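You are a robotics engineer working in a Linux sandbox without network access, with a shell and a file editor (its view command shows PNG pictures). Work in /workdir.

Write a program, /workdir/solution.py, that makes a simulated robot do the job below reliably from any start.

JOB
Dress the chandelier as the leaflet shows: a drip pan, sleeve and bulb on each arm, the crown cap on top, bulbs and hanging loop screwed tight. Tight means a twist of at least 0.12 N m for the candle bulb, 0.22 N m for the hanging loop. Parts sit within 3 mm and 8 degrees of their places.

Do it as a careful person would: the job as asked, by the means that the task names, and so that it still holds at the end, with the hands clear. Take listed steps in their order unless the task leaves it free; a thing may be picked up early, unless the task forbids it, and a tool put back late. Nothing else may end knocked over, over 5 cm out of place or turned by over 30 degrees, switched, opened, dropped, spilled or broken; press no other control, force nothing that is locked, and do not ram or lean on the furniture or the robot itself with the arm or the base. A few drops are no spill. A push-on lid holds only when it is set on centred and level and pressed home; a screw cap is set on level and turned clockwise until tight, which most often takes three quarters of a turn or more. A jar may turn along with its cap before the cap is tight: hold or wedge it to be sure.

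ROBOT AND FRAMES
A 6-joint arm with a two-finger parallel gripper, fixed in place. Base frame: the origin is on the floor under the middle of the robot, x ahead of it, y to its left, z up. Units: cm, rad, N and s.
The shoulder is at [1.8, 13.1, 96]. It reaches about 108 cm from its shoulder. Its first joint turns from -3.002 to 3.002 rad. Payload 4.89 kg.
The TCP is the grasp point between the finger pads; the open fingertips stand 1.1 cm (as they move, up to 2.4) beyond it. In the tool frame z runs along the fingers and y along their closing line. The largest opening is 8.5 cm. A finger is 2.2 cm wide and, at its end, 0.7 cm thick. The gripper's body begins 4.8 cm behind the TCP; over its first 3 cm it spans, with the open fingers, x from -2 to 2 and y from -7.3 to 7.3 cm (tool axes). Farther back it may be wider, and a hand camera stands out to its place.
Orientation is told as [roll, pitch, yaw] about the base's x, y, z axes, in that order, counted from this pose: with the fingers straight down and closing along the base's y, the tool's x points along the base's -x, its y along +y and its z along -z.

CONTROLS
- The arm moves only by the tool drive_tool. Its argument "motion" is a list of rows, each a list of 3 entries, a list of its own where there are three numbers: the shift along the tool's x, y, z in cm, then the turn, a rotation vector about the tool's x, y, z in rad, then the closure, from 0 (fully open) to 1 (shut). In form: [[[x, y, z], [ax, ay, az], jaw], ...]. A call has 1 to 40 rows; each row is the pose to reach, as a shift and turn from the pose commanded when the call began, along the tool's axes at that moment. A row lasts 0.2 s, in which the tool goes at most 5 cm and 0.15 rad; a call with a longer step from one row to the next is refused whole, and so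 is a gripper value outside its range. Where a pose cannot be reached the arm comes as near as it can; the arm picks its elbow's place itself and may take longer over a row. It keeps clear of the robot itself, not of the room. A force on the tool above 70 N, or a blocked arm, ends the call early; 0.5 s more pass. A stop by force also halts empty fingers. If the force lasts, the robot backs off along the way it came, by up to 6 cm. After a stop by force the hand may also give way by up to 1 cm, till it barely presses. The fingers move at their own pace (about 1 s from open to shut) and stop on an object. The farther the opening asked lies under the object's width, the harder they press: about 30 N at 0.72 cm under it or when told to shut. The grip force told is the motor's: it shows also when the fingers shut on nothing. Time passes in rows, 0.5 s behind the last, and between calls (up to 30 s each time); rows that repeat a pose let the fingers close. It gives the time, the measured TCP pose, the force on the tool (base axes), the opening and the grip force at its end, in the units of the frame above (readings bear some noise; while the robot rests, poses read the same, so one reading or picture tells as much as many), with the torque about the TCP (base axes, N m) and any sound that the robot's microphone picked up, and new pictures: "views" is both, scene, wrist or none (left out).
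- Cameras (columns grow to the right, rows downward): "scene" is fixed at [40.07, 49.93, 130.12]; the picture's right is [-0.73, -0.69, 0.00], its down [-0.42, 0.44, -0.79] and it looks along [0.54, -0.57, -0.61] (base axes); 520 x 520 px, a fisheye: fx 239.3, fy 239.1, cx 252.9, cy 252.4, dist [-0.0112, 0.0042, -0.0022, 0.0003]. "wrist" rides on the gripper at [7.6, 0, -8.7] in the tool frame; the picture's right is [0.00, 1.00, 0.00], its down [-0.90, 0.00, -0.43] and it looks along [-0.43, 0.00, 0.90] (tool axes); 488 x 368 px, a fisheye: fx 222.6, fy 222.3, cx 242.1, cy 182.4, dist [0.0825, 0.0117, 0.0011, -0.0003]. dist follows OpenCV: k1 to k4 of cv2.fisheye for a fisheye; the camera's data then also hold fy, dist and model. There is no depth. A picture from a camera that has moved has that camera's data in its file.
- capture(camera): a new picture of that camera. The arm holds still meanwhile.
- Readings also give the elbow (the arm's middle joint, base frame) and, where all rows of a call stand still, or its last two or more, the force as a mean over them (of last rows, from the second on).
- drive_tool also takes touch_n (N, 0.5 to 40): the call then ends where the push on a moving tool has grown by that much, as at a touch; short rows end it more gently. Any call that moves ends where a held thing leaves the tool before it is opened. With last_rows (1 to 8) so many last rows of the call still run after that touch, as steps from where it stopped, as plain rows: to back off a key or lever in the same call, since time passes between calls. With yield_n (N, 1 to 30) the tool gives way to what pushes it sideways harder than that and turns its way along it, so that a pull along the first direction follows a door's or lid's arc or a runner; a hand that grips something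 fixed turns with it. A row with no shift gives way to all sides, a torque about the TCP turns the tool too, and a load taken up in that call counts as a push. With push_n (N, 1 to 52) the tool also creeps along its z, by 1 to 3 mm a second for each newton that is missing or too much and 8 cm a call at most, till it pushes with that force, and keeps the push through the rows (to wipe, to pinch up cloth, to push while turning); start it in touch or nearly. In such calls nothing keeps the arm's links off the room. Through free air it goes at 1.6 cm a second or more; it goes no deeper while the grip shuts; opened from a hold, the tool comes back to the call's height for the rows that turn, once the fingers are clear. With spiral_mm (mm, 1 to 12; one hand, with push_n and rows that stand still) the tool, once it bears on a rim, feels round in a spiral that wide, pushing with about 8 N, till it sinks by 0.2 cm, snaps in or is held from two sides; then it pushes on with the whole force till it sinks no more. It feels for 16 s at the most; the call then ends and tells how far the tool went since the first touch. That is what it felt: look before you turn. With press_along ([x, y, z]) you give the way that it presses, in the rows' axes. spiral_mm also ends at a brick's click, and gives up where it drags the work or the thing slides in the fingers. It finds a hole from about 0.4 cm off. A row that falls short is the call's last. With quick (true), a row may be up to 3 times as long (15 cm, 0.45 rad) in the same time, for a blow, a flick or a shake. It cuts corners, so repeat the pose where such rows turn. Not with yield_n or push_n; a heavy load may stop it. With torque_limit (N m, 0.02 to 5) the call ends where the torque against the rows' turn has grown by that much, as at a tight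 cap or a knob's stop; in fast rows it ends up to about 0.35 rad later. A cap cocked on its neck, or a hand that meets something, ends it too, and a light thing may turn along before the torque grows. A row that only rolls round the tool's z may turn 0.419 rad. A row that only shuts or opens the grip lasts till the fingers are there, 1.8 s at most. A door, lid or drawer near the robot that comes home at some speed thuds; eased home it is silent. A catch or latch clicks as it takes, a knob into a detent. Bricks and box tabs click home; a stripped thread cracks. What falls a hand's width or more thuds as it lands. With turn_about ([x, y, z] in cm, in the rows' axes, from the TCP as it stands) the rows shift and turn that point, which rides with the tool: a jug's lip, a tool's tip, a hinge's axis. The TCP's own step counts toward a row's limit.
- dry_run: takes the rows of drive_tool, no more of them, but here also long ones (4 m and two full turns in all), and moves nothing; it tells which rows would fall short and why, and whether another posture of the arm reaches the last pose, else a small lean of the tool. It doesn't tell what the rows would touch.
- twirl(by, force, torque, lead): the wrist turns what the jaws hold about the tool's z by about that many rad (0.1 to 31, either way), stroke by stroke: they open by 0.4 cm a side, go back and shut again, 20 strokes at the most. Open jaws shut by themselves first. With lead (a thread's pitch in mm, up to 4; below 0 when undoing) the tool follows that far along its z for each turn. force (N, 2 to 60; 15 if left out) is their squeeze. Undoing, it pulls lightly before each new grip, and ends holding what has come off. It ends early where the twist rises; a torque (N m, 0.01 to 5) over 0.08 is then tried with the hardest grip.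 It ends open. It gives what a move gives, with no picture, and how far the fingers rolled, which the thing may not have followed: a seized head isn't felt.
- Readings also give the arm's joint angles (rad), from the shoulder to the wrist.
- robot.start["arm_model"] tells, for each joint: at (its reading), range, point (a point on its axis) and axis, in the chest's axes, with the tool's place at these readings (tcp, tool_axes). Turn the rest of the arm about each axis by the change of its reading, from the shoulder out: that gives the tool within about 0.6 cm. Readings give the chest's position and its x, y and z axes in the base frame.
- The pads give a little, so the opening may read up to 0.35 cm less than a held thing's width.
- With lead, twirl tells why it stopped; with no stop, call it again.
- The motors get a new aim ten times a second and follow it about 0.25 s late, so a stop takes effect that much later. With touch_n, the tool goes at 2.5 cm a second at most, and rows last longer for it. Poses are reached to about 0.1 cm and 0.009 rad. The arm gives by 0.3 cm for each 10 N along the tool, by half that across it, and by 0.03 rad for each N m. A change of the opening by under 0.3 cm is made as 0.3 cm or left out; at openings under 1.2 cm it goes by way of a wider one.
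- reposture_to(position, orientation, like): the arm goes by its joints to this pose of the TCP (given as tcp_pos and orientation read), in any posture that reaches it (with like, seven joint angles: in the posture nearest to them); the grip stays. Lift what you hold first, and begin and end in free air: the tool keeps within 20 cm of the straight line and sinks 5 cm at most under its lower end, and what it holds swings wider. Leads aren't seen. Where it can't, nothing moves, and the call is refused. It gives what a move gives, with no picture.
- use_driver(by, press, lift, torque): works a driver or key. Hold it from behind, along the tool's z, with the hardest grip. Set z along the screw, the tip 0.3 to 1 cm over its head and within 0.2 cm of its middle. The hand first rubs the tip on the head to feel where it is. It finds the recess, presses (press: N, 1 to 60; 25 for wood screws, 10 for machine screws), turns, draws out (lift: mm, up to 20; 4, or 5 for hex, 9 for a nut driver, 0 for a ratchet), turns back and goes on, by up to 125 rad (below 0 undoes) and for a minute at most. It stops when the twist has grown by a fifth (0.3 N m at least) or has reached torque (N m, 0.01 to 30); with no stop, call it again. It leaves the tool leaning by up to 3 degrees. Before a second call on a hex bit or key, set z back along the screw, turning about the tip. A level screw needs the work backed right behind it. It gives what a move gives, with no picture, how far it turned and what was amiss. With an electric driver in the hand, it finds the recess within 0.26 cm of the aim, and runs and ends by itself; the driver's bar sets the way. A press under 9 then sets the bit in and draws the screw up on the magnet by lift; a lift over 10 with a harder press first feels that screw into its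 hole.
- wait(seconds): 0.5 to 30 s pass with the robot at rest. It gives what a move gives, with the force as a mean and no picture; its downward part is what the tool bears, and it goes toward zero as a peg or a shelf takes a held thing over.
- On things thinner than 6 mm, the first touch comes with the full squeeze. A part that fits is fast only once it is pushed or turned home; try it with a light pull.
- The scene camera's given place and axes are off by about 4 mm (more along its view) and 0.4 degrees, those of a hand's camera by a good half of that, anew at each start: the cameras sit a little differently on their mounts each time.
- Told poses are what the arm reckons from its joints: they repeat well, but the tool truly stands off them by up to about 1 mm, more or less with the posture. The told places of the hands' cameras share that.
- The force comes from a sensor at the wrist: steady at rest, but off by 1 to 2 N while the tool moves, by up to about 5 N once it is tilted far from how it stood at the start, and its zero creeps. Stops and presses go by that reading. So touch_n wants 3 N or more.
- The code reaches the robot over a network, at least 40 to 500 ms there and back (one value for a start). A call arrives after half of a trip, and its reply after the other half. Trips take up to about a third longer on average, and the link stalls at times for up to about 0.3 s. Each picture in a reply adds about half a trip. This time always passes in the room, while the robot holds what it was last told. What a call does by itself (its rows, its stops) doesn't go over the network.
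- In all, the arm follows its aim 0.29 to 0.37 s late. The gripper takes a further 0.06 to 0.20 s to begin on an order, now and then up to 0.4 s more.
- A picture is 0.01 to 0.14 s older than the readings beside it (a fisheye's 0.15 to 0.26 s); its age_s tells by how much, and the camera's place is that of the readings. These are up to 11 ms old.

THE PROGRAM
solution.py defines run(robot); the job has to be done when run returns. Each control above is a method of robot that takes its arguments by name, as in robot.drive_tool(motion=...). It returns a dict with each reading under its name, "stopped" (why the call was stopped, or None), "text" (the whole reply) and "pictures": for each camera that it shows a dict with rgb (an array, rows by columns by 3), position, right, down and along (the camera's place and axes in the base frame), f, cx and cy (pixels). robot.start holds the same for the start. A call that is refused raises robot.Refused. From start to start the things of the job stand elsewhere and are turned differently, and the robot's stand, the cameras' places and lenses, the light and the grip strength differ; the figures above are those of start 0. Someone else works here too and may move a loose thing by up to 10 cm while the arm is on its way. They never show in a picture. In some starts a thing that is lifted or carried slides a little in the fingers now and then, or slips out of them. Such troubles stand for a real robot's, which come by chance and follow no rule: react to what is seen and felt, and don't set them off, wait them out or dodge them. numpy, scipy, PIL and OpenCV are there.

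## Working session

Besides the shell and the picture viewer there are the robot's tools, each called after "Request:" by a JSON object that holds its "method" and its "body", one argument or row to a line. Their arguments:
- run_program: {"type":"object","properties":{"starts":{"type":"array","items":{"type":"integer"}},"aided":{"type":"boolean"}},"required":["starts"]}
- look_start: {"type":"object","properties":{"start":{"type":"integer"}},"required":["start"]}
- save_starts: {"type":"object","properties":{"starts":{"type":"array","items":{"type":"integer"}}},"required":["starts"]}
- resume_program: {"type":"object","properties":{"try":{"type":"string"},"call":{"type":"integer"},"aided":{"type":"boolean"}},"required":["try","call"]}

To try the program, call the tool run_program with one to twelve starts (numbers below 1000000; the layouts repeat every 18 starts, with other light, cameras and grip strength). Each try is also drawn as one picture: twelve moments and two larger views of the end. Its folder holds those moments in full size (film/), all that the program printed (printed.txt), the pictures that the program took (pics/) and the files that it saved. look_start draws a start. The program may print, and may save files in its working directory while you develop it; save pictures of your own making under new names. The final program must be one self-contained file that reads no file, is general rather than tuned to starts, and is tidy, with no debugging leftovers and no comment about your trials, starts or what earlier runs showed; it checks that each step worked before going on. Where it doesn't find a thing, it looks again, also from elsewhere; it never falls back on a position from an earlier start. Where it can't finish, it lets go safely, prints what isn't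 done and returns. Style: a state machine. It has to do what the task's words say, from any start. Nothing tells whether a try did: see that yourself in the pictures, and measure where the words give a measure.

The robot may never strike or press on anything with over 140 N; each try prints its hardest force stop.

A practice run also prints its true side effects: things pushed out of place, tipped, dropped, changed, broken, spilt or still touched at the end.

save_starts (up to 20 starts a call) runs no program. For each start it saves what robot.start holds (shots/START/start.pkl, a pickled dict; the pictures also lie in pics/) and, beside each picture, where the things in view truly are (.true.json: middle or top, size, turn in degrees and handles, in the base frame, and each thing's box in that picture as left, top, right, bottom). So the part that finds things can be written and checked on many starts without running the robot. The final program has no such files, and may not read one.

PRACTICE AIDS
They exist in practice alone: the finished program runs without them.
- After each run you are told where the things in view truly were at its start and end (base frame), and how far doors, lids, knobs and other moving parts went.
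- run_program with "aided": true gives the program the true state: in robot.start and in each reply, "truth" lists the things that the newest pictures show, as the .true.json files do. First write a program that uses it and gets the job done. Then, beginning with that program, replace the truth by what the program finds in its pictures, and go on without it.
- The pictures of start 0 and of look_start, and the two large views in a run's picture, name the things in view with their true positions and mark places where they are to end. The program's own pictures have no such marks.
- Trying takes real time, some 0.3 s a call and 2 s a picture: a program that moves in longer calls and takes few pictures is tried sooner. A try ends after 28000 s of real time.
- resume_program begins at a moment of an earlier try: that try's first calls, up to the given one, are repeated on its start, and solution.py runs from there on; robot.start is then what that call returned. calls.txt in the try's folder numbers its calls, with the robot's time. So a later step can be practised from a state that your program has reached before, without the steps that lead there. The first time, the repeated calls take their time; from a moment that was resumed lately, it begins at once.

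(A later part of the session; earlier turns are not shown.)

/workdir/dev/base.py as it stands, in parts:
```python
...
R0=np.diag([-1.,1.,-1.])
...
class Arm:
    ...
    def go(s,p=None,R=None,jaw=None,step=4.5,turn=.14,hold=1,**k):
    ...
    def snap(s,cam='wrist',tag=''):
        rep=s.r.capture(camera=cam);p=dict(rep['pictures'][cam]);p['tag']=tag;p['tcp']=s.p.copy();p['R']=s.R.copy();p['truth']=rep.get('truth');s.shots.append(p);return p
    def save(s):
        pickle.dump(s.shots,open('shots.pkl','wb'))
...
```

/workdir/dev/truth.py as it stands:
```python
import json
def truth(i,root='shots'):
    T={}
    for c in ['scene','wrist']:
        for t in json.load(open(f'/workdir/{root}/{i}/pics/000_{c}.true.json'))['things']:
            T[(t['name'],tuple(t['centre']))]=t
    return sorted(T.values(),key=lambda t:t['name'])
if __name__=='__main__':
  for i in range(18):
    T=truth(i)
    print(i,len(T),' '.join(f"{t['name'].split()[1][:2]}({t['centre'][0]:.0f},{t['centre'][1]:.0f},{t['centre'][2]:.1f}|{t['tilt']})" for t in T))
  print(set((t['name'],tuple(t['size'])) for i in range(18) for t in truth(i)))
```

```bash
cd /workdir; ls runs/003_start0 runs/003_start0/*/; head -c 2500 runs/003_start0/printed.txt; cat runs/003_start0/calls.txt | head -5 | cut -c1-300
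cat > dev/mont.py <<'E'
import sys,cv2,numpy as np,glob
def mont(ims,out,cols=2,scale=1.0,labels=None):
    h=max(i.shape[0] for i in ims);w=max(i.shape[1] for i in ims)
    o=[]
    for k,i in enumerate(ims):
        if i.ndim==2:i=cv2.cvtColor(i,cv2.COLOR_GRAY2BGR)
        c=np.zeros((h,w,3),np.uint8);c[:i.shape[0],:i.shape[1]]=i
        if scale!=1:c=cv2.resize(c,None,fx=scale,fy=scale,interpolation=cv2.INTER_CUBIC if scale>1 else cv2.INTER_AREA)
        cv2.putText(c,str(labels[k] if labels else k),(3,16),0,.55,(0,255,255),1)
        o.append(c)
    while len(o)%cols:o.append(np.zeros_like(o[0]))
    cv2.imwrite(out,np.vstack([np.hstack(o[k:k+cols]) for k in range(0,len(o),cols)]))
if __name__=='__main__':
    fs=sys.argv[4:]
    mont([cv2.imread(f) for f in fs],sys.argv[1],int(sys.argv[2]),float(sys.argv[3]),[f.split('/')[-1][:-4] for f in fs])
E
python3 dev/mont.py dev/m.png 3 1.2 $(ls runs/003_start0/pics/*wrist.png | tail -n +2 | head -6)
```

```text
runs/003_start0:
calls.txt
film
film.png
pics
printed.txt
shots.pkl
solution.py

runs/003_start0/film/:
00_0s.png
01_0s.png
02_5s.png
03_5s.png
04_10s.png
05_10s.png
06_17s.png
07_17s.png
08_21s.png
09_21s.png
10_22s.png
11_22s.png

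runs/003_start0/pics/:
000_scene.json
000_scene.png
000_wrist.json
000_wrist.png
002_wrist.json
002_wrist.png
005_wrist.json
005_wrist.png
007_wrist.json
007_wrist.png
010_wrist.json
010_wrist.png
012_wrist.json
012_wrist.png
015_wrist.json
015_wrist.png
017_wrist.json
017_wrist.png
018_scene.json
018_scene.png
['stopped', 'text', 'clock', 'tcp_pos', 'orientation', 'contact_force', 'torque', 'gripper_width', 'gripper_force', 'joint angles', 'elbow', 'chest position', 'chest axes', 'truth', 'pictures', 'arm_model']
['Refused', '__class__', '__copy__', '__deepcopy__', '__delattr__', '__dict__', '__dir__', '__doc__', '__eq__', '__firstlineno__', '__format__', '__ge__', '__getattr__', '__getattribute__', '__getstate__', '__gt__', '__hash__', '__init__', '__init_subclass__', '__le__', '__lt__', '__module__', '__ne__', '__new__', '__reduce__', '__reduce_ex__', '__repr__', '__setattr__', '__sizeof__', '__static_attributes__', '__str__', '__subclasshook__', '__weakref__', '_answer', '_n', 'start']
clock: 2.3
tcp_pos: [65.01, 24.94, 117.97]
orientation: [0.0, 0.0, 0.0]
contact_force: [0.0, 0.4, -0.2]
torque: [-0.06, 0.0, 0.01]
gripper_width: 8.51
gripper_force: 0.1
joint angles: [0.188, 0.333, 0.0, 1.084, 1.417, 1.571, 0.188]
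elbow: [19.5, 3.29, 136.2]
joints allow a turn about the tool's z of: [2.793, -3.142]
chest position: [0.01, -0.01, 96.0]
chest axes: [[1.0, -0.0001, 0.0], [0.0001, 1.0, 0.0], [0.0, 0.0, 1.0]]
clock: 5.0
tcp_pos: [80.04, 25.03, 115.01]
orientation: [0.0, 0.0, 0.0]
contact_force: [0.0, 0.5, 0.2]
torque: [-0.1, -0.01, -0.01]
gripper_width: 8.51
gripper_force: 0.0
joint angles: [0.154, 0.785, 0.0, 0.445, 1.23, 1.571, 0.154]
elbow: [35.6, 5.3, 126.11]
joints allow a turn about the tool's z of: [2.793, -3.142]
chest position: [0.01, -0.01, 96.0]
chest axes: [[1.0, 0.0, 0.0], [0.0, 1.0, 0.0], [0.0, 0.0, 1.0]]
clock: 7.5
tcp_pos: [84.85, 29.97, 107.96]
orientation: [0.0, -0.002, 0.0]
contact_force: [-0.3, 0.0, -0.1]
torque: [0.01, -0.04, 0.01]
gripper_width: 8.51
gripper_force: 0.0
joint angles: [0.204, 1.086, 0.0, 0.056, 1.143, 1.571, 0.202]
elbow: [42.7, 8.29, 115.79]
joints allow a turn about the tool's z of: [2.793, -3.142]
chest position: [0.01, -0.01, 96.0]
chest axes: [[1.0, 0.0, 0.0], [0.0, 1.0, 0.0], [0.0, 0.0, 1.0]]
clock: 10.3
tcp_pos: [85.13, 15.02, 108.04]
orientation: [0.002, -0.002, 0.0]
contact_force: [-0.2, 0.5, -0.6]
torque: [-0.09, 0.0, 0.0]
gripper_width: 8.51
gripper_force: 0.0
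joint angles: [0.021, 0.81, 0.0, 0.583, 1.395, 1.569, 0.019]
elbow: [36.79, 1.29, 125.31]
joints allow a turn about the tool's z of: [2.967, -2.967]
chest position: [0.01, -0.01, 96.0]
chest axes: [[1.0, -0.0001, 0.0], [0.0001, 1.0, 0.0], [0.0, 0.0, 1.0]]
clock: 13.0
tcp_pos: [84.93, 29.74, 107.95]
orientation: [0.0, -0.002, 0.0]
contact_force: [0.3, 0.0, -0.5]
t1 2.3 s drive_tool
2 2.7 s capture
3 5.0 s drive_tool
4 5.4 s capture
5 7.5 s drive_tool
```

View /workdir/dev/m.png

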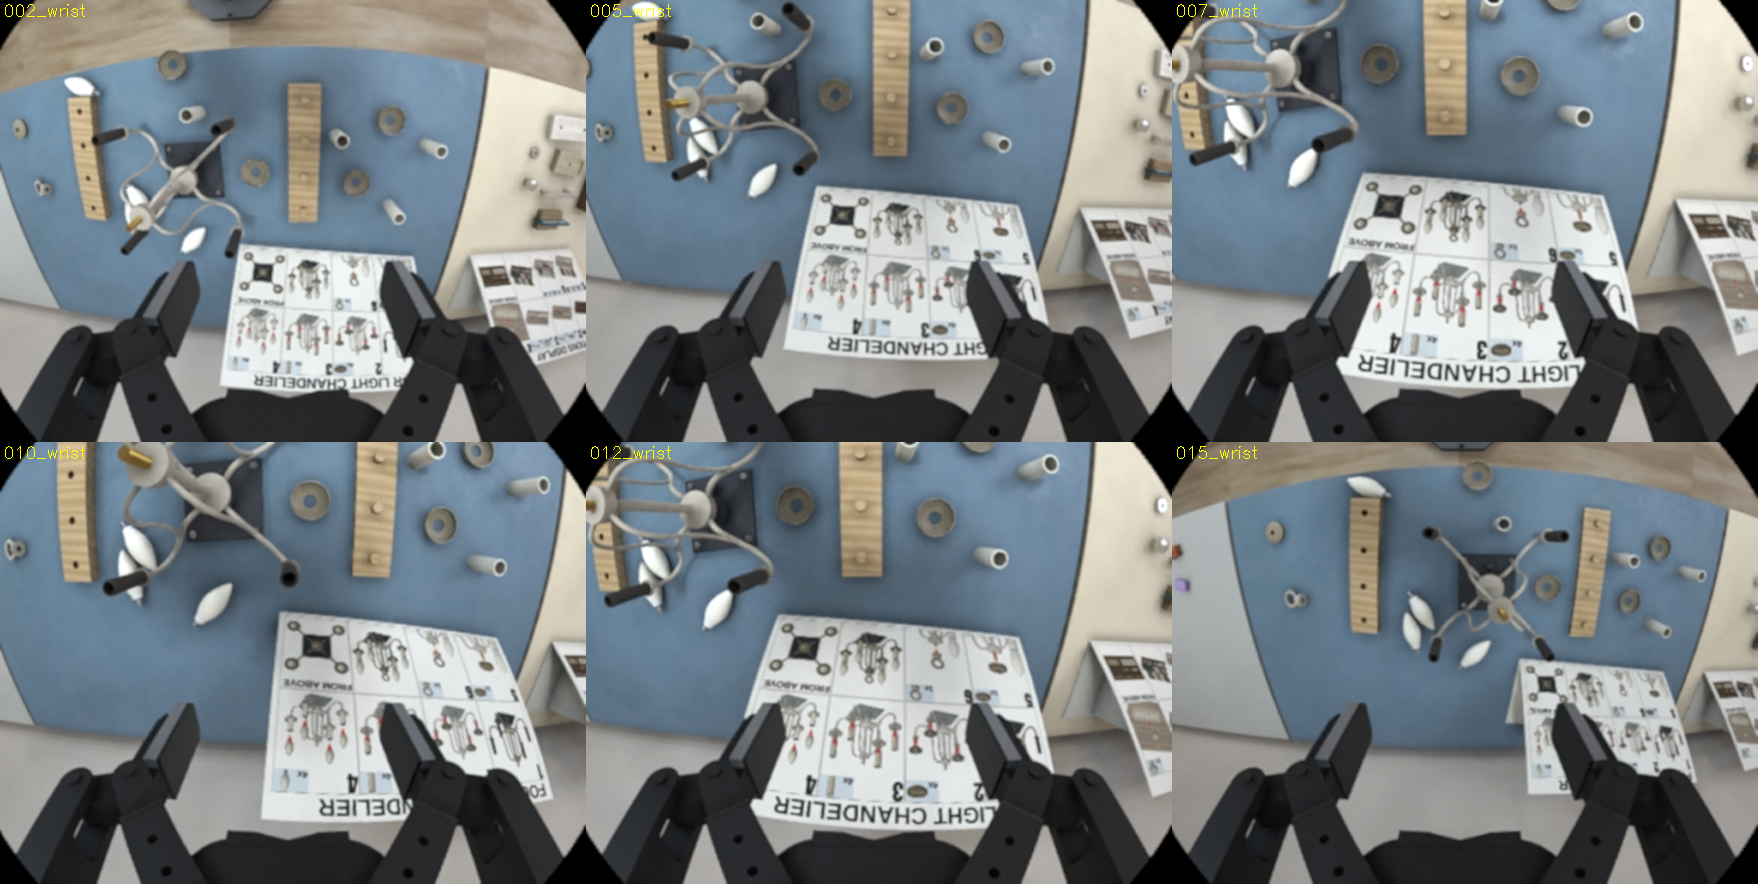

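```bash
cd /workdir; cat > dev/cam.py <<'E'
import numpy as np, cv2
class Cam:
    def __init__(s,p):
        s.p=p;s.o=np.array(p['position'],float);s.M=np.array([p['right'],p['down'],p['along']],float)
        u,_,v=np.linalg.svd(s.M);s.M=u@v
        s.f=np.array([p['f'],p['fy']]);s.c=np.array([p['cx'],p['cy']]);s.k=np.array(p['dist']);s.rgb=p.get('rgb')
    def px(s,X):
        q=(np.asarray(X,float)-s.o)@s.M.T
        r=np.hypot(q[...,0],q[...,1])+1e-9;t=np.arctan2(r,q[...,2]);t2=t*t
        d=t*(1+t2*(s.k[0]+t2*(s.k[1]+t2*(s.k[2]+t2*s.k[3]))))
        return q[...,:2]*(d/r)[...,None]*s.f+s.c
    def ray(s,uv):
        m=(np.asarray(uv,float)-s.c)/s.f;d=np.linalg.norm(m,axis=-1)+1e-9;t=d.copy()
        for _ in range(8):
            t2=t*t;t=t-(t*(1+t2*(s.k[0]+t2*(s.k[1]+t2*(s.k[2]+t2*s.k[3]))))-d)/(1+t2*(3*s.k[0]+t2*(5*s.k[1]+t2*(7*s.k[2]+t2*9*s.k[3]))))
        return np.concatenate([m*(np.sin(t)/d)[...,None],np.cos(t)[...,None]],-1)@s.M
    def at(s,uv,z):
        r=s.ray(uv);return s.o+r*((z-s.o[2])/r[...,2])[...,None]
def tri(cs,uvs):
    A=0;b=0
    for c,uv in zip(cs,uvs):
        r=c.ray(uv);P=np.eye(3)-np.outer(r,r);A=A+P;b=b+P@c.o
    X=np.linalg.solve(A,b);return X,[np.round(c.px(X)-uv,1) for c,uv in zip(cs,uvs)]
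def plane(c,o,u,v,w,h,res):
    "picture of the plane o + a u + b v"
    a,b=np.meshgrid(np.arange(-w/2,w/2,res),np.arange(h/2,-h/2,-res))
    m=c.px(np.array(o)+a[...,None]*np.array(u)+b[...,None]*np.array(v)).astype(np.float32)
    return cv2.remap(c.rgb[:,:,::-1].copy(),m[...,0],m[...,1],cv2.INTER_CUBIC)
E
cat > dev/t.py <<'E'
import sys;sys.path.insert(0,'dev')
from cam import *;import pickle
S=[Cam(p) for p in pickle.load(open('runs/003_start0/shots.pkl','rb'))]
def P(k,x,y): return np.array([x-586*(k%3),y-442*(k//3)])/1.2
print('top',tri([S[0],S[1],S[3],S[5]],[P(0,132,224),P(1,669,103),P(3,124,452),P(5,1503,614)]))
print('sock',tri([S[0],S[1],S[2],S[3],S[5]],[P(0,231,251),P(1,799,170),P(2,1319,146),P(3,289,576),P(5,1550,655)]))
print('sock',tri([S[0],S[1],S[2],S[3],S[5]],[P(0,126,249),P(1,677,175),P(2,1196,159),P(3,110,586),P(5,1434,657)]))
print('leaf',tri([S[1],S[2],S[3]],[P(1,817,186),P(2,1364,173),P(3,281,612)]))
print('leaf',tri([S[1],S[2],S[3]],[P(1,1018,205),P(2,1603,195),P(3,498,637)]))
print('leaf',tri([S[1],S[2],S[3]],[P(1,784,349),P(2,1320,370),P(3,262,819)]))
c=Cam(pickle.load(open('shots/11/start.pkl','rb'))['pictures']['wrist'])
k=488/520
print(c.at(np.array([1361-1040,180])*k,74.5),c.at(np.array([1430-1040,241])*k,75))
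E
python3 dev/t.py
```

```text
top (array([71.21662998,  4.70747017, 99.66304201]), [array([-2.3,  0.6]), array([ 1.5, -1.3]), array([ 3. , -0.3]), array([-0.4,  1. ])])
sock (array([81.18799141, 14.8393693 , 89.9187526 ]), [array([-1. ,  1.1]), array([ 0.8, -1.8]), array([ 1.3, -2.5]), array([0.4, 0.6]), array([-0.8,  1.5])])
sock (array([81.31728154, -4.9790331 , 89.89007286]), [array([-0.5,  0.7]), array([ 0.3, -0.5]), array([-0.1, -1. ]), array([1.2, 0.6]), array([-0.3,  0.1])])
leaf (array([88.89151625, 13.38852009, 74.6541419 ]), [array([0.2, 0.2]), array([-0.1, -0. ]), array([-0.1, -0.2])])
leaf (array([91.9641181 , 54.18921627, 76.17394634]), [array([-0.1, -0.1]), array([ 0.1, -0.3]), array([0. , 0.3])])
leaf (array([106.89918825,  11.42688176,  98.8307061 ]), [array([3.2, 1.7]), array([-2.6, -1.8]), array([-1.4, -0.4])])
[ 60.95596987 -15.58556958  74.5       ] [80.7060297   9.37595336 75.        ]
```

```bash
cd /workdir; cat > dev/e1.py <<'E'
def run(robot):
    A=Arm(robot)
    def look(t,d,az,el,tag,up=False):
        p,R=(A.aim_up if up else A.aim)(t,d,math.radians(az),math.radians(el))
        A.go((A.p[0],A.p[1],max(A.p[2],108)));A.go((p[0],p[1],max(p[2],108)),R);r=A.go(p,R);print(tag,np.round(p,1),r['tcp_pos'],r['stopped']);A.snap(tag=tag)
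    for y in (-2,12,26):
        look((92,y,90),22,0,42,'leaf')
    A.go((61,-15.6,112),R0);A.snap(tag='top')
    look((61,-15.6,98),16,0,64,'stud')
    look((61,-15.6,90),24,0,40,'side')
    look((51,-25.6,90),16,0,64,'sock')
    look((51,-25.6,90),12,0,80,'sock')
    for t,tag in [((81,-39,75),'loop'),((64,-55,75),'cap'),((52,-53,76),'bulb'),((49,32,75),'pan'),((66,29,78),'sleeve'),((60,-40,77),'block'),((62,6,77),'pegs')]:
        look(t,17,0,64,tag)
        look(t,15,0,80,tag)
    A.go((A.p[0],A.p[1],110))
    A.save()
E
cat dev/base.py dev/e1.py > solution.py
```

```text
(no output)
```

Request:
{"method": "run_program", "body": {
  "starts": [11],
  "aided": true
}}

```text
start 11: the program ran to its end; ended at 138 s after 87 calls; force stops 0; side effects: none; picture: runs/004_start11/film.png
truly, at the start (base frame, cm): drip pan middle [45.4, -2.1, 74.8], turned 32.0 degrees; candle sleeve middle [43.1, 17.0, 77.5], turned -74.0 degrees; drip pan middle [49.3, 31.5, 74.8], turned 3.0 degrees; candle sleeve middle [60.1, -2.2, 77.5], turned 21.0 degrees; drip pan middle [50.1, 20.9, 74.8], turned 80.0 degrees; candle sleeve middle [52.9, -17.6, 77.5], turned 10.0 degrees; drip pan middle [80.4, -22.0, 74.8], turned 155.0 degrees; candle sleeve middle [66.5, 29.0, 77.5], turned 140.0 degrees; crown cap middle [64.2, -54.7, 74.7], turned 27.0 degrees; candle bulb middle [52.1, -56.7, 75.7], turned -126.0 degrees; candle bulb middle [77.6, -50.2, 75.7], turned 101.0 degrees; candle bulb middle [64.2, -6.0, 75.7], turned 60.0 degrees; candle bulb middle [52.2, -48.9, 75.7], turned -146.0 degrees; hanging loop middle [80.9, -39.0, 75.0], turned 45.0 degrees
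truly, at the end (base frame, cm): drip pan middle [45.4, -2.1, 74.8], turned 32.0 degrees; candle sleeve middle [43.1, 17.0, 77.5], turned -74.0 degrees; drip pan middle [49.3, 31.5, 74.8], turned 3.0 degrees; candle sleeve middle [60.1, -2.2, 77.5], turned 21.0 degrees; drip pan middle [50.1, 20.9, 74.8], turned 80.0 degrees; candle sleeve middle [52.9, -17.6, 77.5], turned 10.0 degrees; drip pan middle [80.4, -22.0, 74.8], turned 155.0 degrees; candle sleeve middle [66.5, 29.0, 77.5], turned 140.0 degrees; crown cap middle [64.2, -54.7, 74.7], turned 27.0 degrees; candle bulb middle [52.1, -56.7, 75.7], turned -126.0 degrees; candle bulb middle [77.6, -50.2, 75.7], turned 101.0 degrees; candle bulb middle [64.2, -6.0, 75.7], turned 60.0 degrees; candle bulb middle [52.2, -48.9, 75.7], turned -146.0 degrees; hanging loop middle [80.9, -39.0, 75.0], turned 45.0 degrees; peg board middle [59.0, 7.5, 75.3], turned -90.0 degrees; chandelier leaflet middle [91.8, 12.5, 87.3], turned -95.0 degrees
leaf [86.  -2.  99.6] [85.99, -2.05, 99.62] None
leaf [86.  12.  99.6] [86.08, 11.98, 99.64] None
leaf [86.  26.  99.6] [86.0, 26.04, 99.61] None
stud [ 61.7 -15.6 103.7] [61.67, -15.58, 103.75] None
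side [ 53.1 -15.6 100.7] [53.12, -15.62, 100.7] None
sock [ 51.7 -25.6  95.7] [51.65, -25.58, 95.73] None
sock [ 53.9 -25.6  91.4] [54.0, -25.6, 91.37] None
loop [ 81.2 -39.   81.6] [81.12, -39.03, 81.71] None
loop [ 83.4 -39.   79.4] [83.12, -39.01, 80.36] None
cap [ 64.2 -55.   81.6] [64.31, -55.14, 81.62] None
cap [ 66.4 -55.   79.4] [66.38, -54.86, 79.38] None
bulb [ 52.2 -53.   82.6] [52.24, -53.0, 82.59] None
bulb [ 54.4 -53.   80.4] [54.3, -53.14, 80.39] None
pan [49.2 32.  81.6] [49.29, 31.99, 81.65] None
pan [51.4 32.  79.4] [51.31, 31.97, 79.35] None
sleeve [66.2 29.  84.6] [66.21, 29.04, 84.67] None
sleeve [68.4 29.  82.4] [68.26, 29.04, 82.33] None
block [ 60.2 -40.   83.6] [60.24, -39.98, 83.6] None
block [ 62.4 -40.   81.4] [62.26, -39.99, 81.31] None
pegs [62.2  6.  83.6] [62.19, 6.01, 83.65] None
pegs [64.4  6.  81.4] [64.41, 6.09, 81.33] None
```

```bash
cd /workdir; cat > dev/t.py <<'E'
import sys;sys.path.insert(0,'dev')
from cam import *;import pickle;from mont import mont
S=pickle.load(open('runs/004_start11/shots.pkl','rb'))
mont([s['rgb'][::-1,::-1,::-1].copy() for s in S[:8]],'dev/m.png',3,1.3,[f"{k} {s['tag']}" for k,s in enumerate(S[:8])])
mont([s['rgb'][::-1,::-1,::-1][100:330,120:370].copy() for s in S[8:]],'dev/m2.png',5,1.5,[f"{k+8} {s['tag']}" for k,s in enumerate(S[8:])])
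E
python3 dev/t.py
```

```text
(no output)
```

View /workdir/dev/m.png

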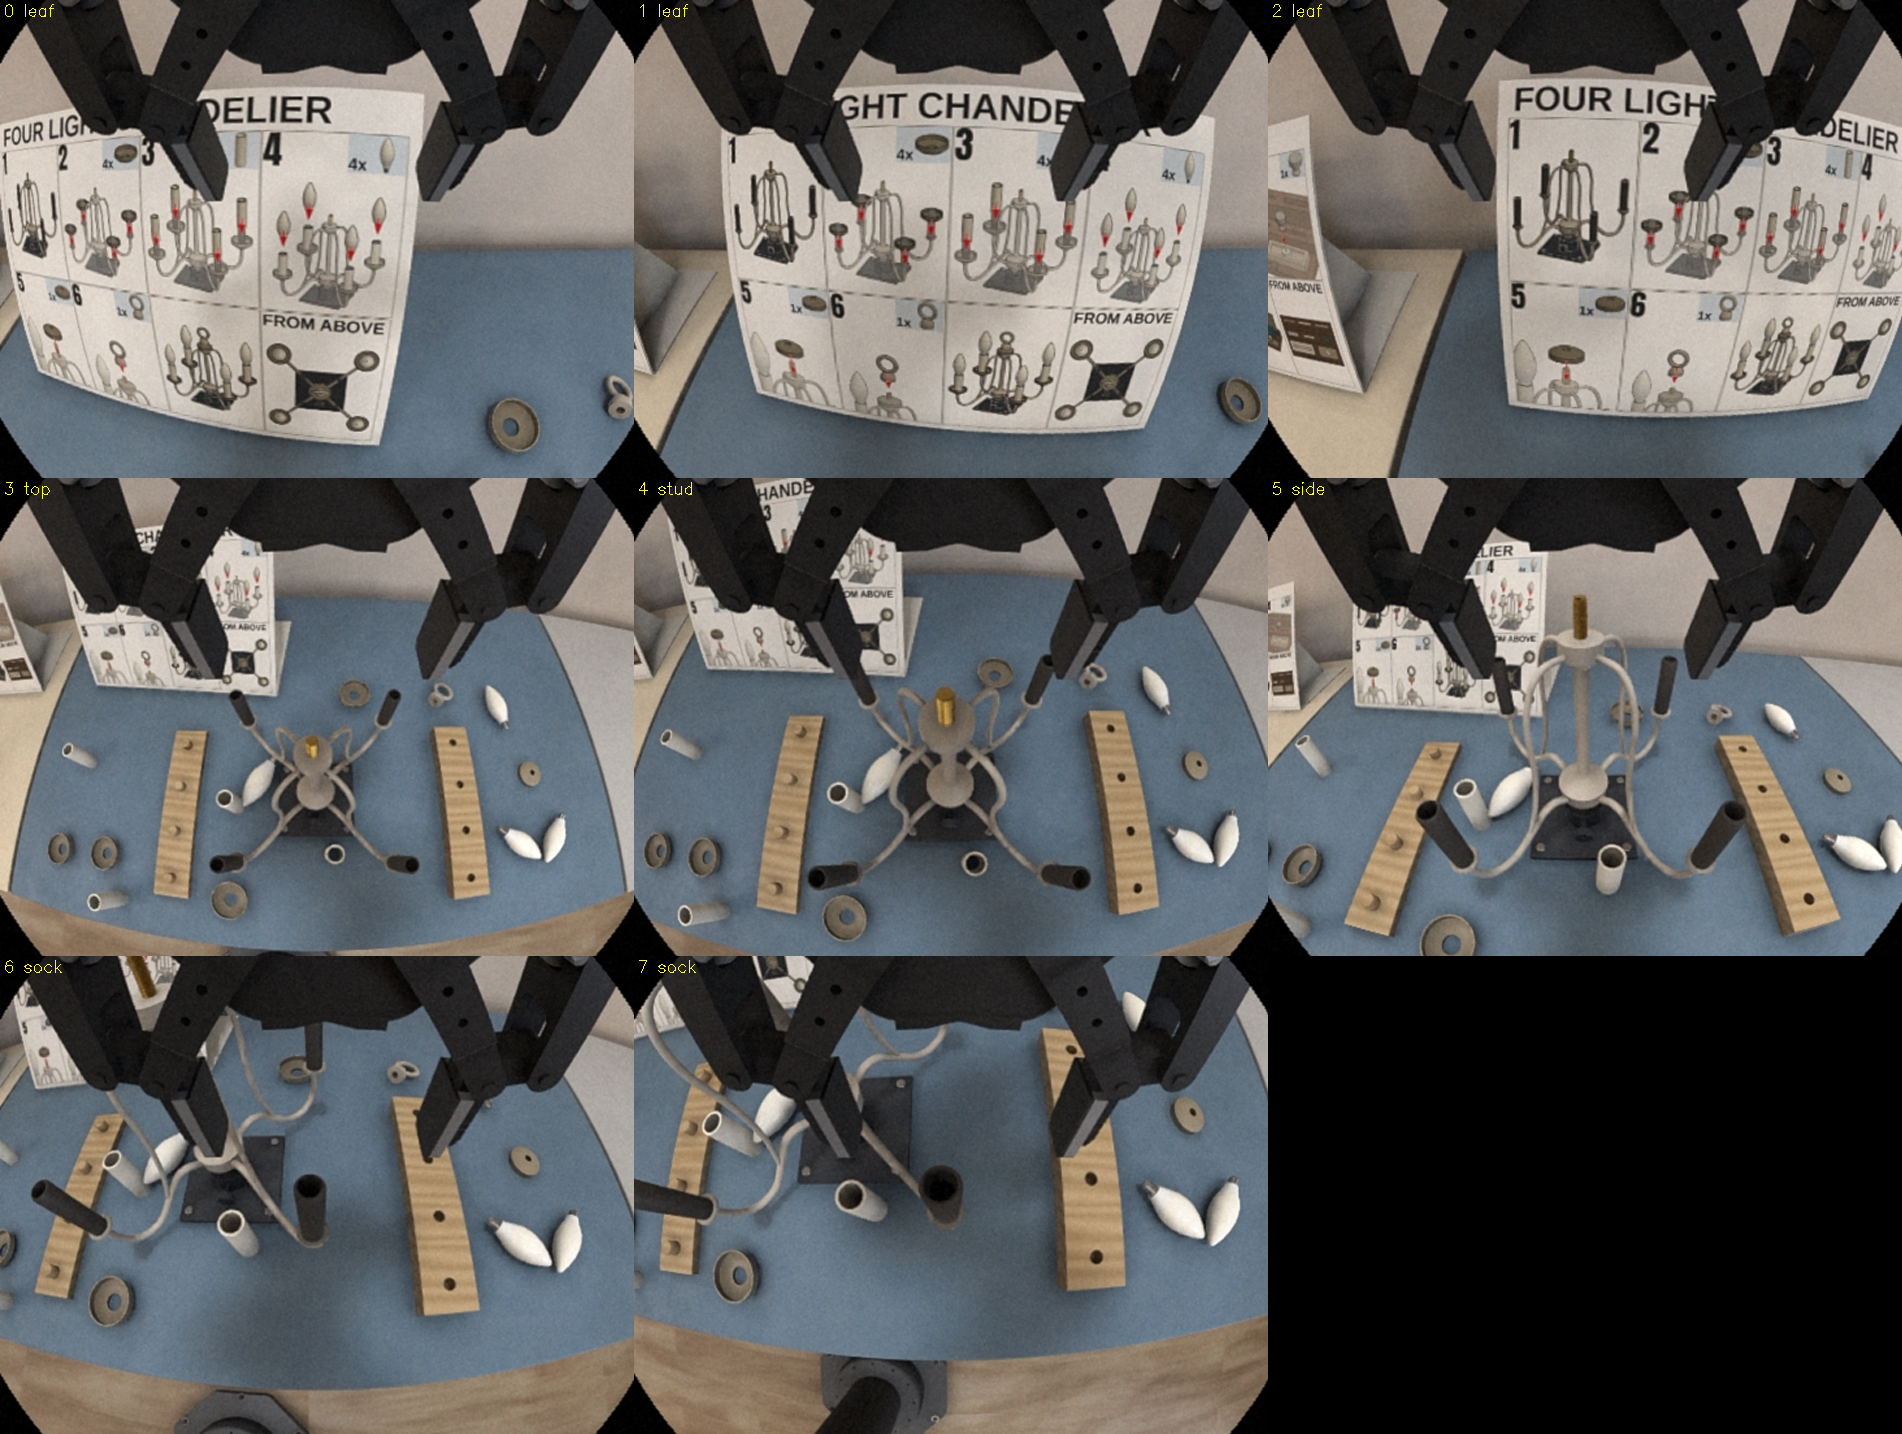

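View /workdir/dev/m2.png

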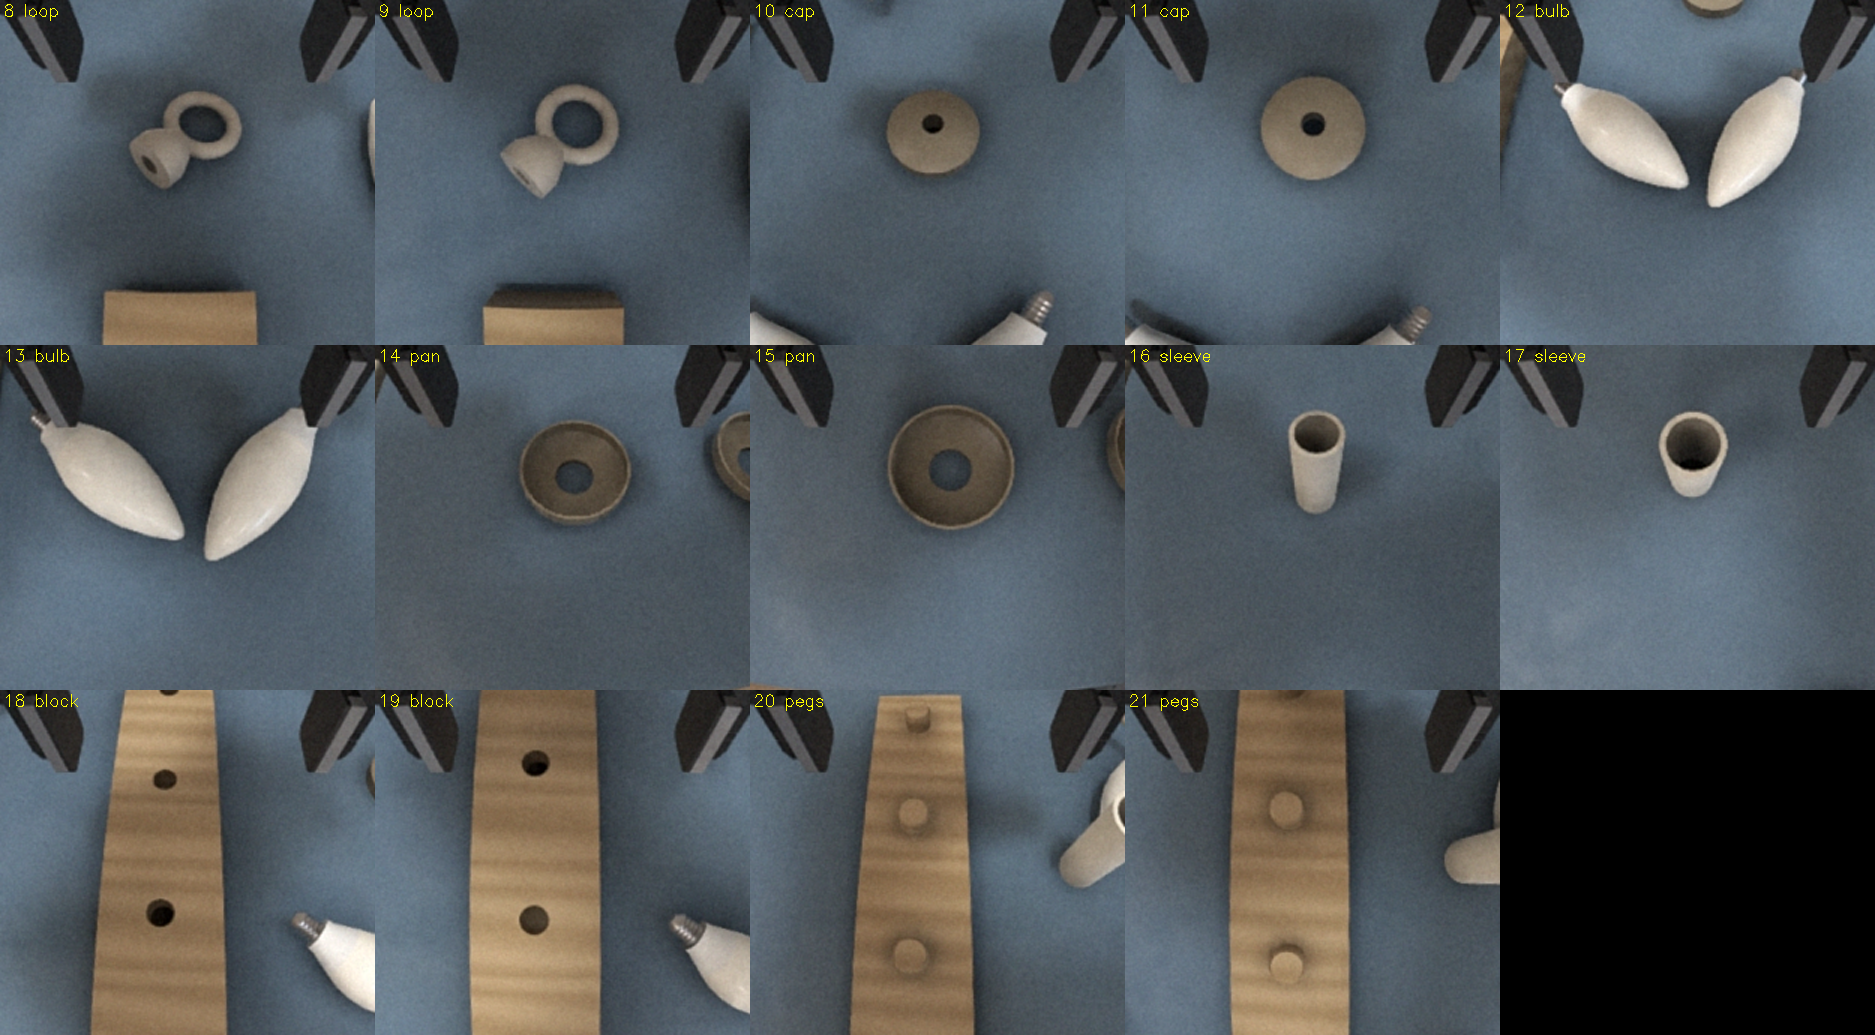

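```bash
cd /workdir; cat > dev/t.py <<'E'
import sys;sys.path.insert(0,'dev')
from cam import *;import pickle;from mont import mont
S=[Cam(p) for p in pickle.load(open('runs/004_start11/shots.pkl','rb'))]
def P(k,x,y): return np.array([487,367])-(np.array([x-634*(k%3),y-478*(k//3)])+.5)/1.3+.5
def T(tag,d): 
    X,e=tri([S[k] for k in d],[P(k,*v) for k,v in d.items()]);print(tag,X.round(2),e);return X
T('stud',{3:(311,743),4:(945,692),5:(1580,598)})
a=T('s1',{3:(411,864),4:(1080,878),5:(1734,811),6:(310,1188),7:(941,1186)})
b=T('s2',{3:(218,864),4:(819,878),5:(1428,811),6:(42,1191)})
c=T('s3',{3:(236,695),5:(1498,660)})
d=T('s4',{3:(394,694),4:(1047,660),5:(1669,659)})
T('b',{3:(343,829),4:(990,833),5:(1623,848),6:(270,1211)})
T('b',{3:(285,829),4:(913,833),5:(1541,848),6:(188,1211)})
def grid(im,w,h,res,step=1,o=(0,0)):
    im=im.copy();ov=im.copy()
    for a in np.arange(np.ceil((o[0]-w/2)/step)*step,o[0]+w/2,step):
        x=int(round((a-o[0]+w/2)/res));cv2.line(ov,(x,0),(x,im.shape[0]),(0,255,0),1);cv2.putText(im,f'{a:g}',(x+1,im.shape[0]-3),0,.35,(0,255,255),1)
    for b in np.arange(np.ceil((o[1]-h/2)/step)*step,o[1]+h/2,step):
        y=int(round((h/2-b+o[1])/res));cv2.line(ov,(0,y),(im.shape[1],y),(0,255,0),1);cv2.putText(im,f'{b:g}',(1,y-2),0,.35,(0,255,255),1)
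    return cv2.addWeighted(im,.85,ov,.15,0)
C=(a+b+c+d)/4;C=(b+d)/2;print(C)
u=(a-C);u[2]=0;u/=np.linalg.norm(u);v=np.array([-u[1],u[0],0])
def g(im): return (255*(im/255.)**.7).astype(np.uint8)
mont([grid(g(plane(S[5],(C[0],C[1],88),u,(0,0,1),36,30,.04)),36,30,.04,2,(0,88)),grid(g(plane(S[6],(C[0],C[1],88),v,(0,0,1),36,30,.04)),36,30,.04,2,(0,88))],'dev/m.png',2)
ims=[]
for k,o,yaw,z in [(9,(80.9,-39),45,75),(8,(80.9,-39),45,75),(13,(52.2,-48.9),-146,75.75),(19,(52.2,-48.9),-146,75.75),(15,(49.3,31.5),0,75.6),(15,(49.3,31.5),0,74.1),(11,(64.2,-54.7),0,75.4),(17,(66.5,29),0,81.1)]:
    y=np.radians(yaw);u=np.array([np.cos(y),np.sin(y),0]);v=np.array([-u[1],u[0],0])
    ims.append(grid(plane(S[k],(o[0],o[1],z),u,v,11,7,.017),11,7,.017,1))
mont(ims,'dev/m2.png',3)
E
python3 dev/t.py
```

```text
stud [ 61.48 -15.18  99.94] [array([0.1, 1.4]), array([ 0.1, -2.6]), array([-0.1,  0.5])]
s1 [ 51.67 -25.12  90.11] [array([ 0.6, -0.1]), array([ 0.1, -0.2]), array([-1. , -1.2]), array([-0. ,  1.1]), array([-0.3,  1. ])]
s2 [51.61 -5.47 89.98] [array([0.3, 0.2]), array([0.1, 0.1]), array([-1.1, -1.5]), array([0.8, 0.9])]
s3 [71.3  -5.51 90.02] [array([-0.,  0.]), array([0., 0.])]
s4 [ 71.49 -25.04  90.06] [array([0.8, 0.2]), array([-0.6, -0.1]), array([-0.4, -0. ])]
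b [ 56.55 -19.95  74.79] [array([-1.8,  0.3]), array([2.1, 0.8]), array([-1.9, -0.7]), array([ 1.9, -0.5])]
b [ 56.39 -10.67  75.23] [array([ 0.3, -0.2]), array([0. , 0.1]), array([-0.3, -0.1]), array([-0.2,  0.3])]
[ 61.54685346 -15.25468901  90.02168718]
```

View /workdir/dev/m.png

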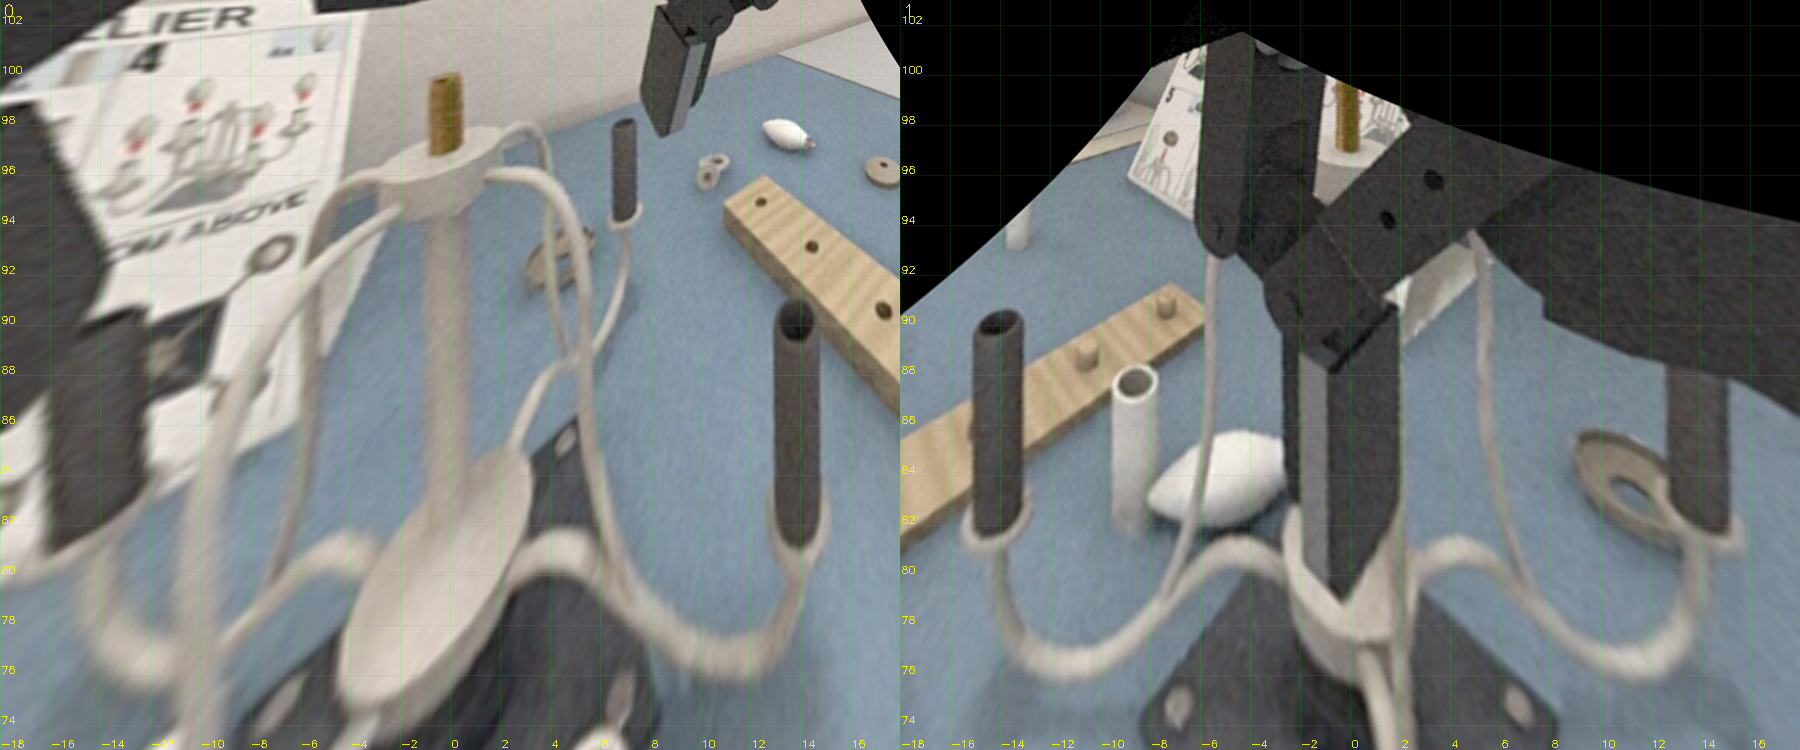

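View /workdir/dev/m2.png

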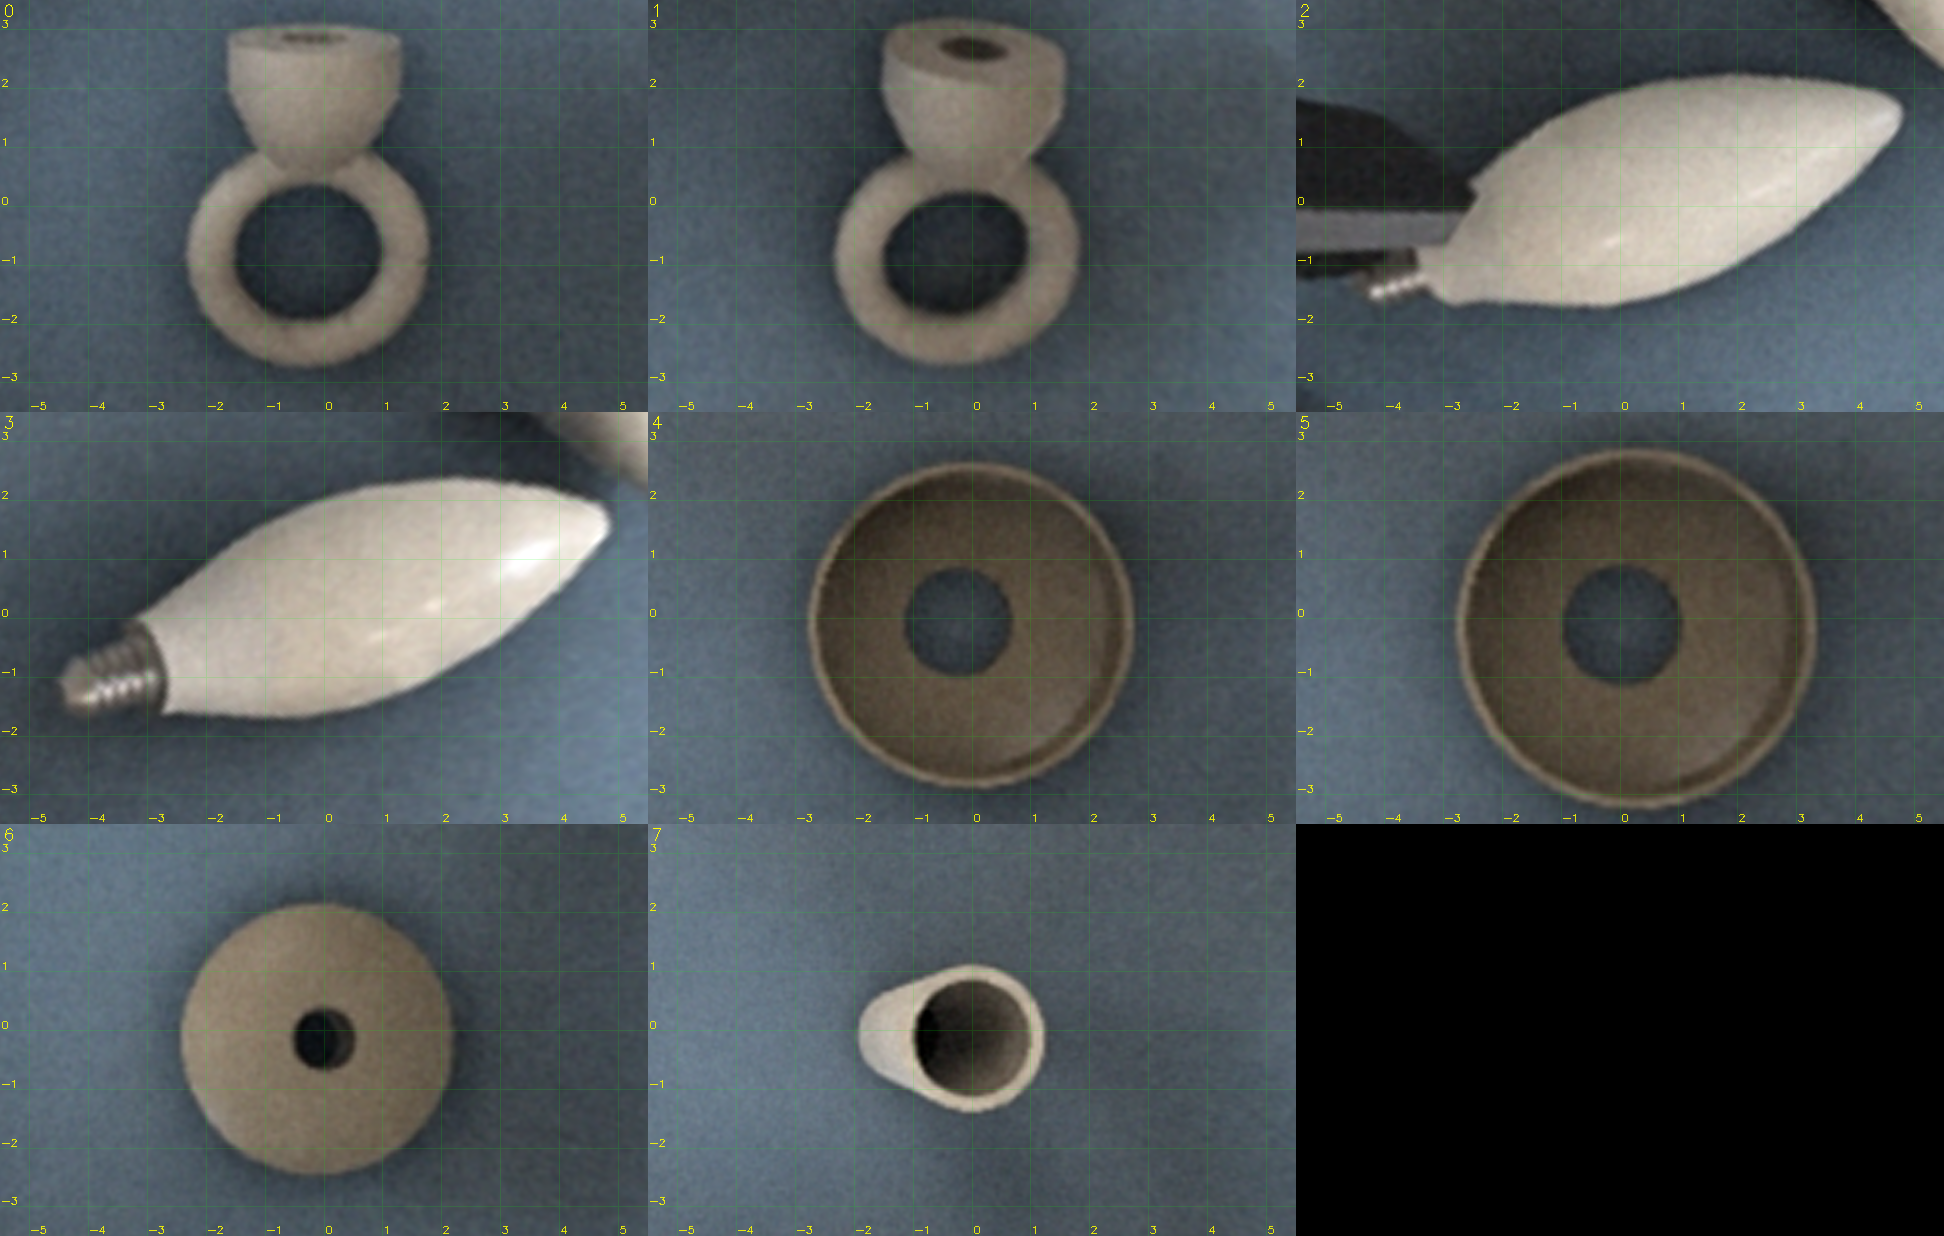

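Request:
{"method": "save_starts", "body": {
  "starts": [18,19,20,21,22,23,24,25,26,27,28,29,30,31,32,33,34,35]
}}

```text
shots/18: start.pkl, pics/000_scene.true.json, pics/000_wrist.true.json
shots/19: start.pkl, pics/000_scene.true.json, pics/000_wrist.true.json
shots/20: start.pkl, pics/000_scene.true.json, pics/000_wrist.true.json
shots/21: start.pkl, pics/000_scene.true.json, pics/000_wrist.true.json
shots/22: start.pkl, pics/000_scene.true.json, pics/000_wrist.true.json
shots/23: start.pkl, pics/000_scene.true.json, pics/000_wrist.true.json
shots/24: start.pkl, pics/000_scene.true.json, pics/000_wrist.true.json
shots/25: start.pkl, pics/000_scene.true.json, pics/000_wrist.true.json
shots/26: start.pkl, pics/000_scene.true.json, pics/000_wrist.true.json
shots/27: start.pkl, pics/000_scene.true.json, pics/000_wrist.true.json
shots/28: start.pkl, pics/000_scene.true.json, pics/000_wrist.true.json
shots/29: start.pkl, pics/000_scene.true.json, pics/000_wrist.true.json
shots/30: start.pkl, pics/000_scene.true.json, pics/000_wrist.true.json
shots/31: start.pkl, pics/000_scene.true.json, pics/000_wrist.true.json
shots/32: start.pkl, pics/000_scene.true.json, pics/000_wrist.true.json
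shots/33: start.pkl, pics/000_scene.true.json, pics/000_wrist.true.json
shots/34: start.pkl, pics/000_scene.true.json, pics/000_wrist.true.json
shots/35: start.pkl, pics/000_scene.true.json, pics/000_wrist.true.json
```

```bash
cd /workdir; cat > dev/t.py <<'E'
import sys;sys.path.insert(0,'dev')
from cam import *;import pickle;from mont import mont
from truth import truth
for i in (0,18,1,19,14,32):
    s=pickle.load(open(f'shots/{i}/start.pkl','rb'))
    print(i,s['tcp_pos'],s['pictures']['scene']['position'],sorted([t['centre'] for t in truth(i)])[:5])
ims=[]
for i in range(18):
    s=pickle.load(open(f'shots/{i}/start.pkl','rb'))
    a=[plane(Cam(s['pictures'][c]),(55,-10,74),(0,-1,0),(1,0,0),220,150,.6) for c in ('scene','wrist')]
    b=[(x[...,0].astype(float)-x[...,2])/(x[...,0].astype(float)+x[...,2]+20) for x in a]
    im=np.where((b[0]>b[1])[...,None],a[0],a[1]).copy()
    cv2.circle(im,(int(100/.6),int((75+55-6)/.6)),int(92/.6),(0,0,255));cv2.circle(im,(int(100/.6),int((75+55-6)/.6)),3,(0,0,255))
    ims.append(im)
mont(ims,'dev/m.png',5)
E
python3 dev/t.py
```

```text
0 [38.89, 24.71, 116.45] [ 40.07  49.93 130.12] [[50.2, 2.8, 74.8], [51.7, -18.1, 75.7], [57.9, -41.5, 74.7], [59.8, 7.2, 77.5], [61.1, 44.3, 74.8]]
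18 [36.67, 30.28, 118.21] [ 40.11  64.95 130.15] [[50.2, 2.8, 74.8], [51.7, -18.1, 75.7], [57.8, -41.5, 74.7], [59.8, 7.2, 77.5], [61.1, 44.2, 74.8]]
1 [55.91, -3.94, 119.2] [ 22.11  49.97 130.16] [[23.0, -45.2, 75.7], [39.2, -58.2, 74.8], [43.8, -66.3, 75.7], [49.5, -40.1, 75.0], [50.2, -18.1, 77.5]]
19 [45.69, -27.93, 115.25] [  5.1  -65.03 146.13] [[23.0, -45.2, 75.7], [39.2, -58.2, 74.8], [42.8, -47.7, 75.3], [43.8, -66.3, 75.7], [49.5, -40.1, 75.0]]
14 [41.73, -37.39, 117.91] [ 22.01  49.9  146.12] [[68.4, -57.4, 74.8], [70.0, -31.1, 74.7], [76.5, -26.1, 75.7], [76.5, 14.6, 74.8], [77.7, -15.6, 75.7]]
32 [53.23, -13.04, 121.37] [ 40.04 -49.93 146.1 ] [[68.4, -57.4, 74.8], [70.0, -31.1, 74.7], [76.5, -26.1, 75.7], [76.5, 14.6, 74.8], [77.7, -15.6, 75.7]]
```

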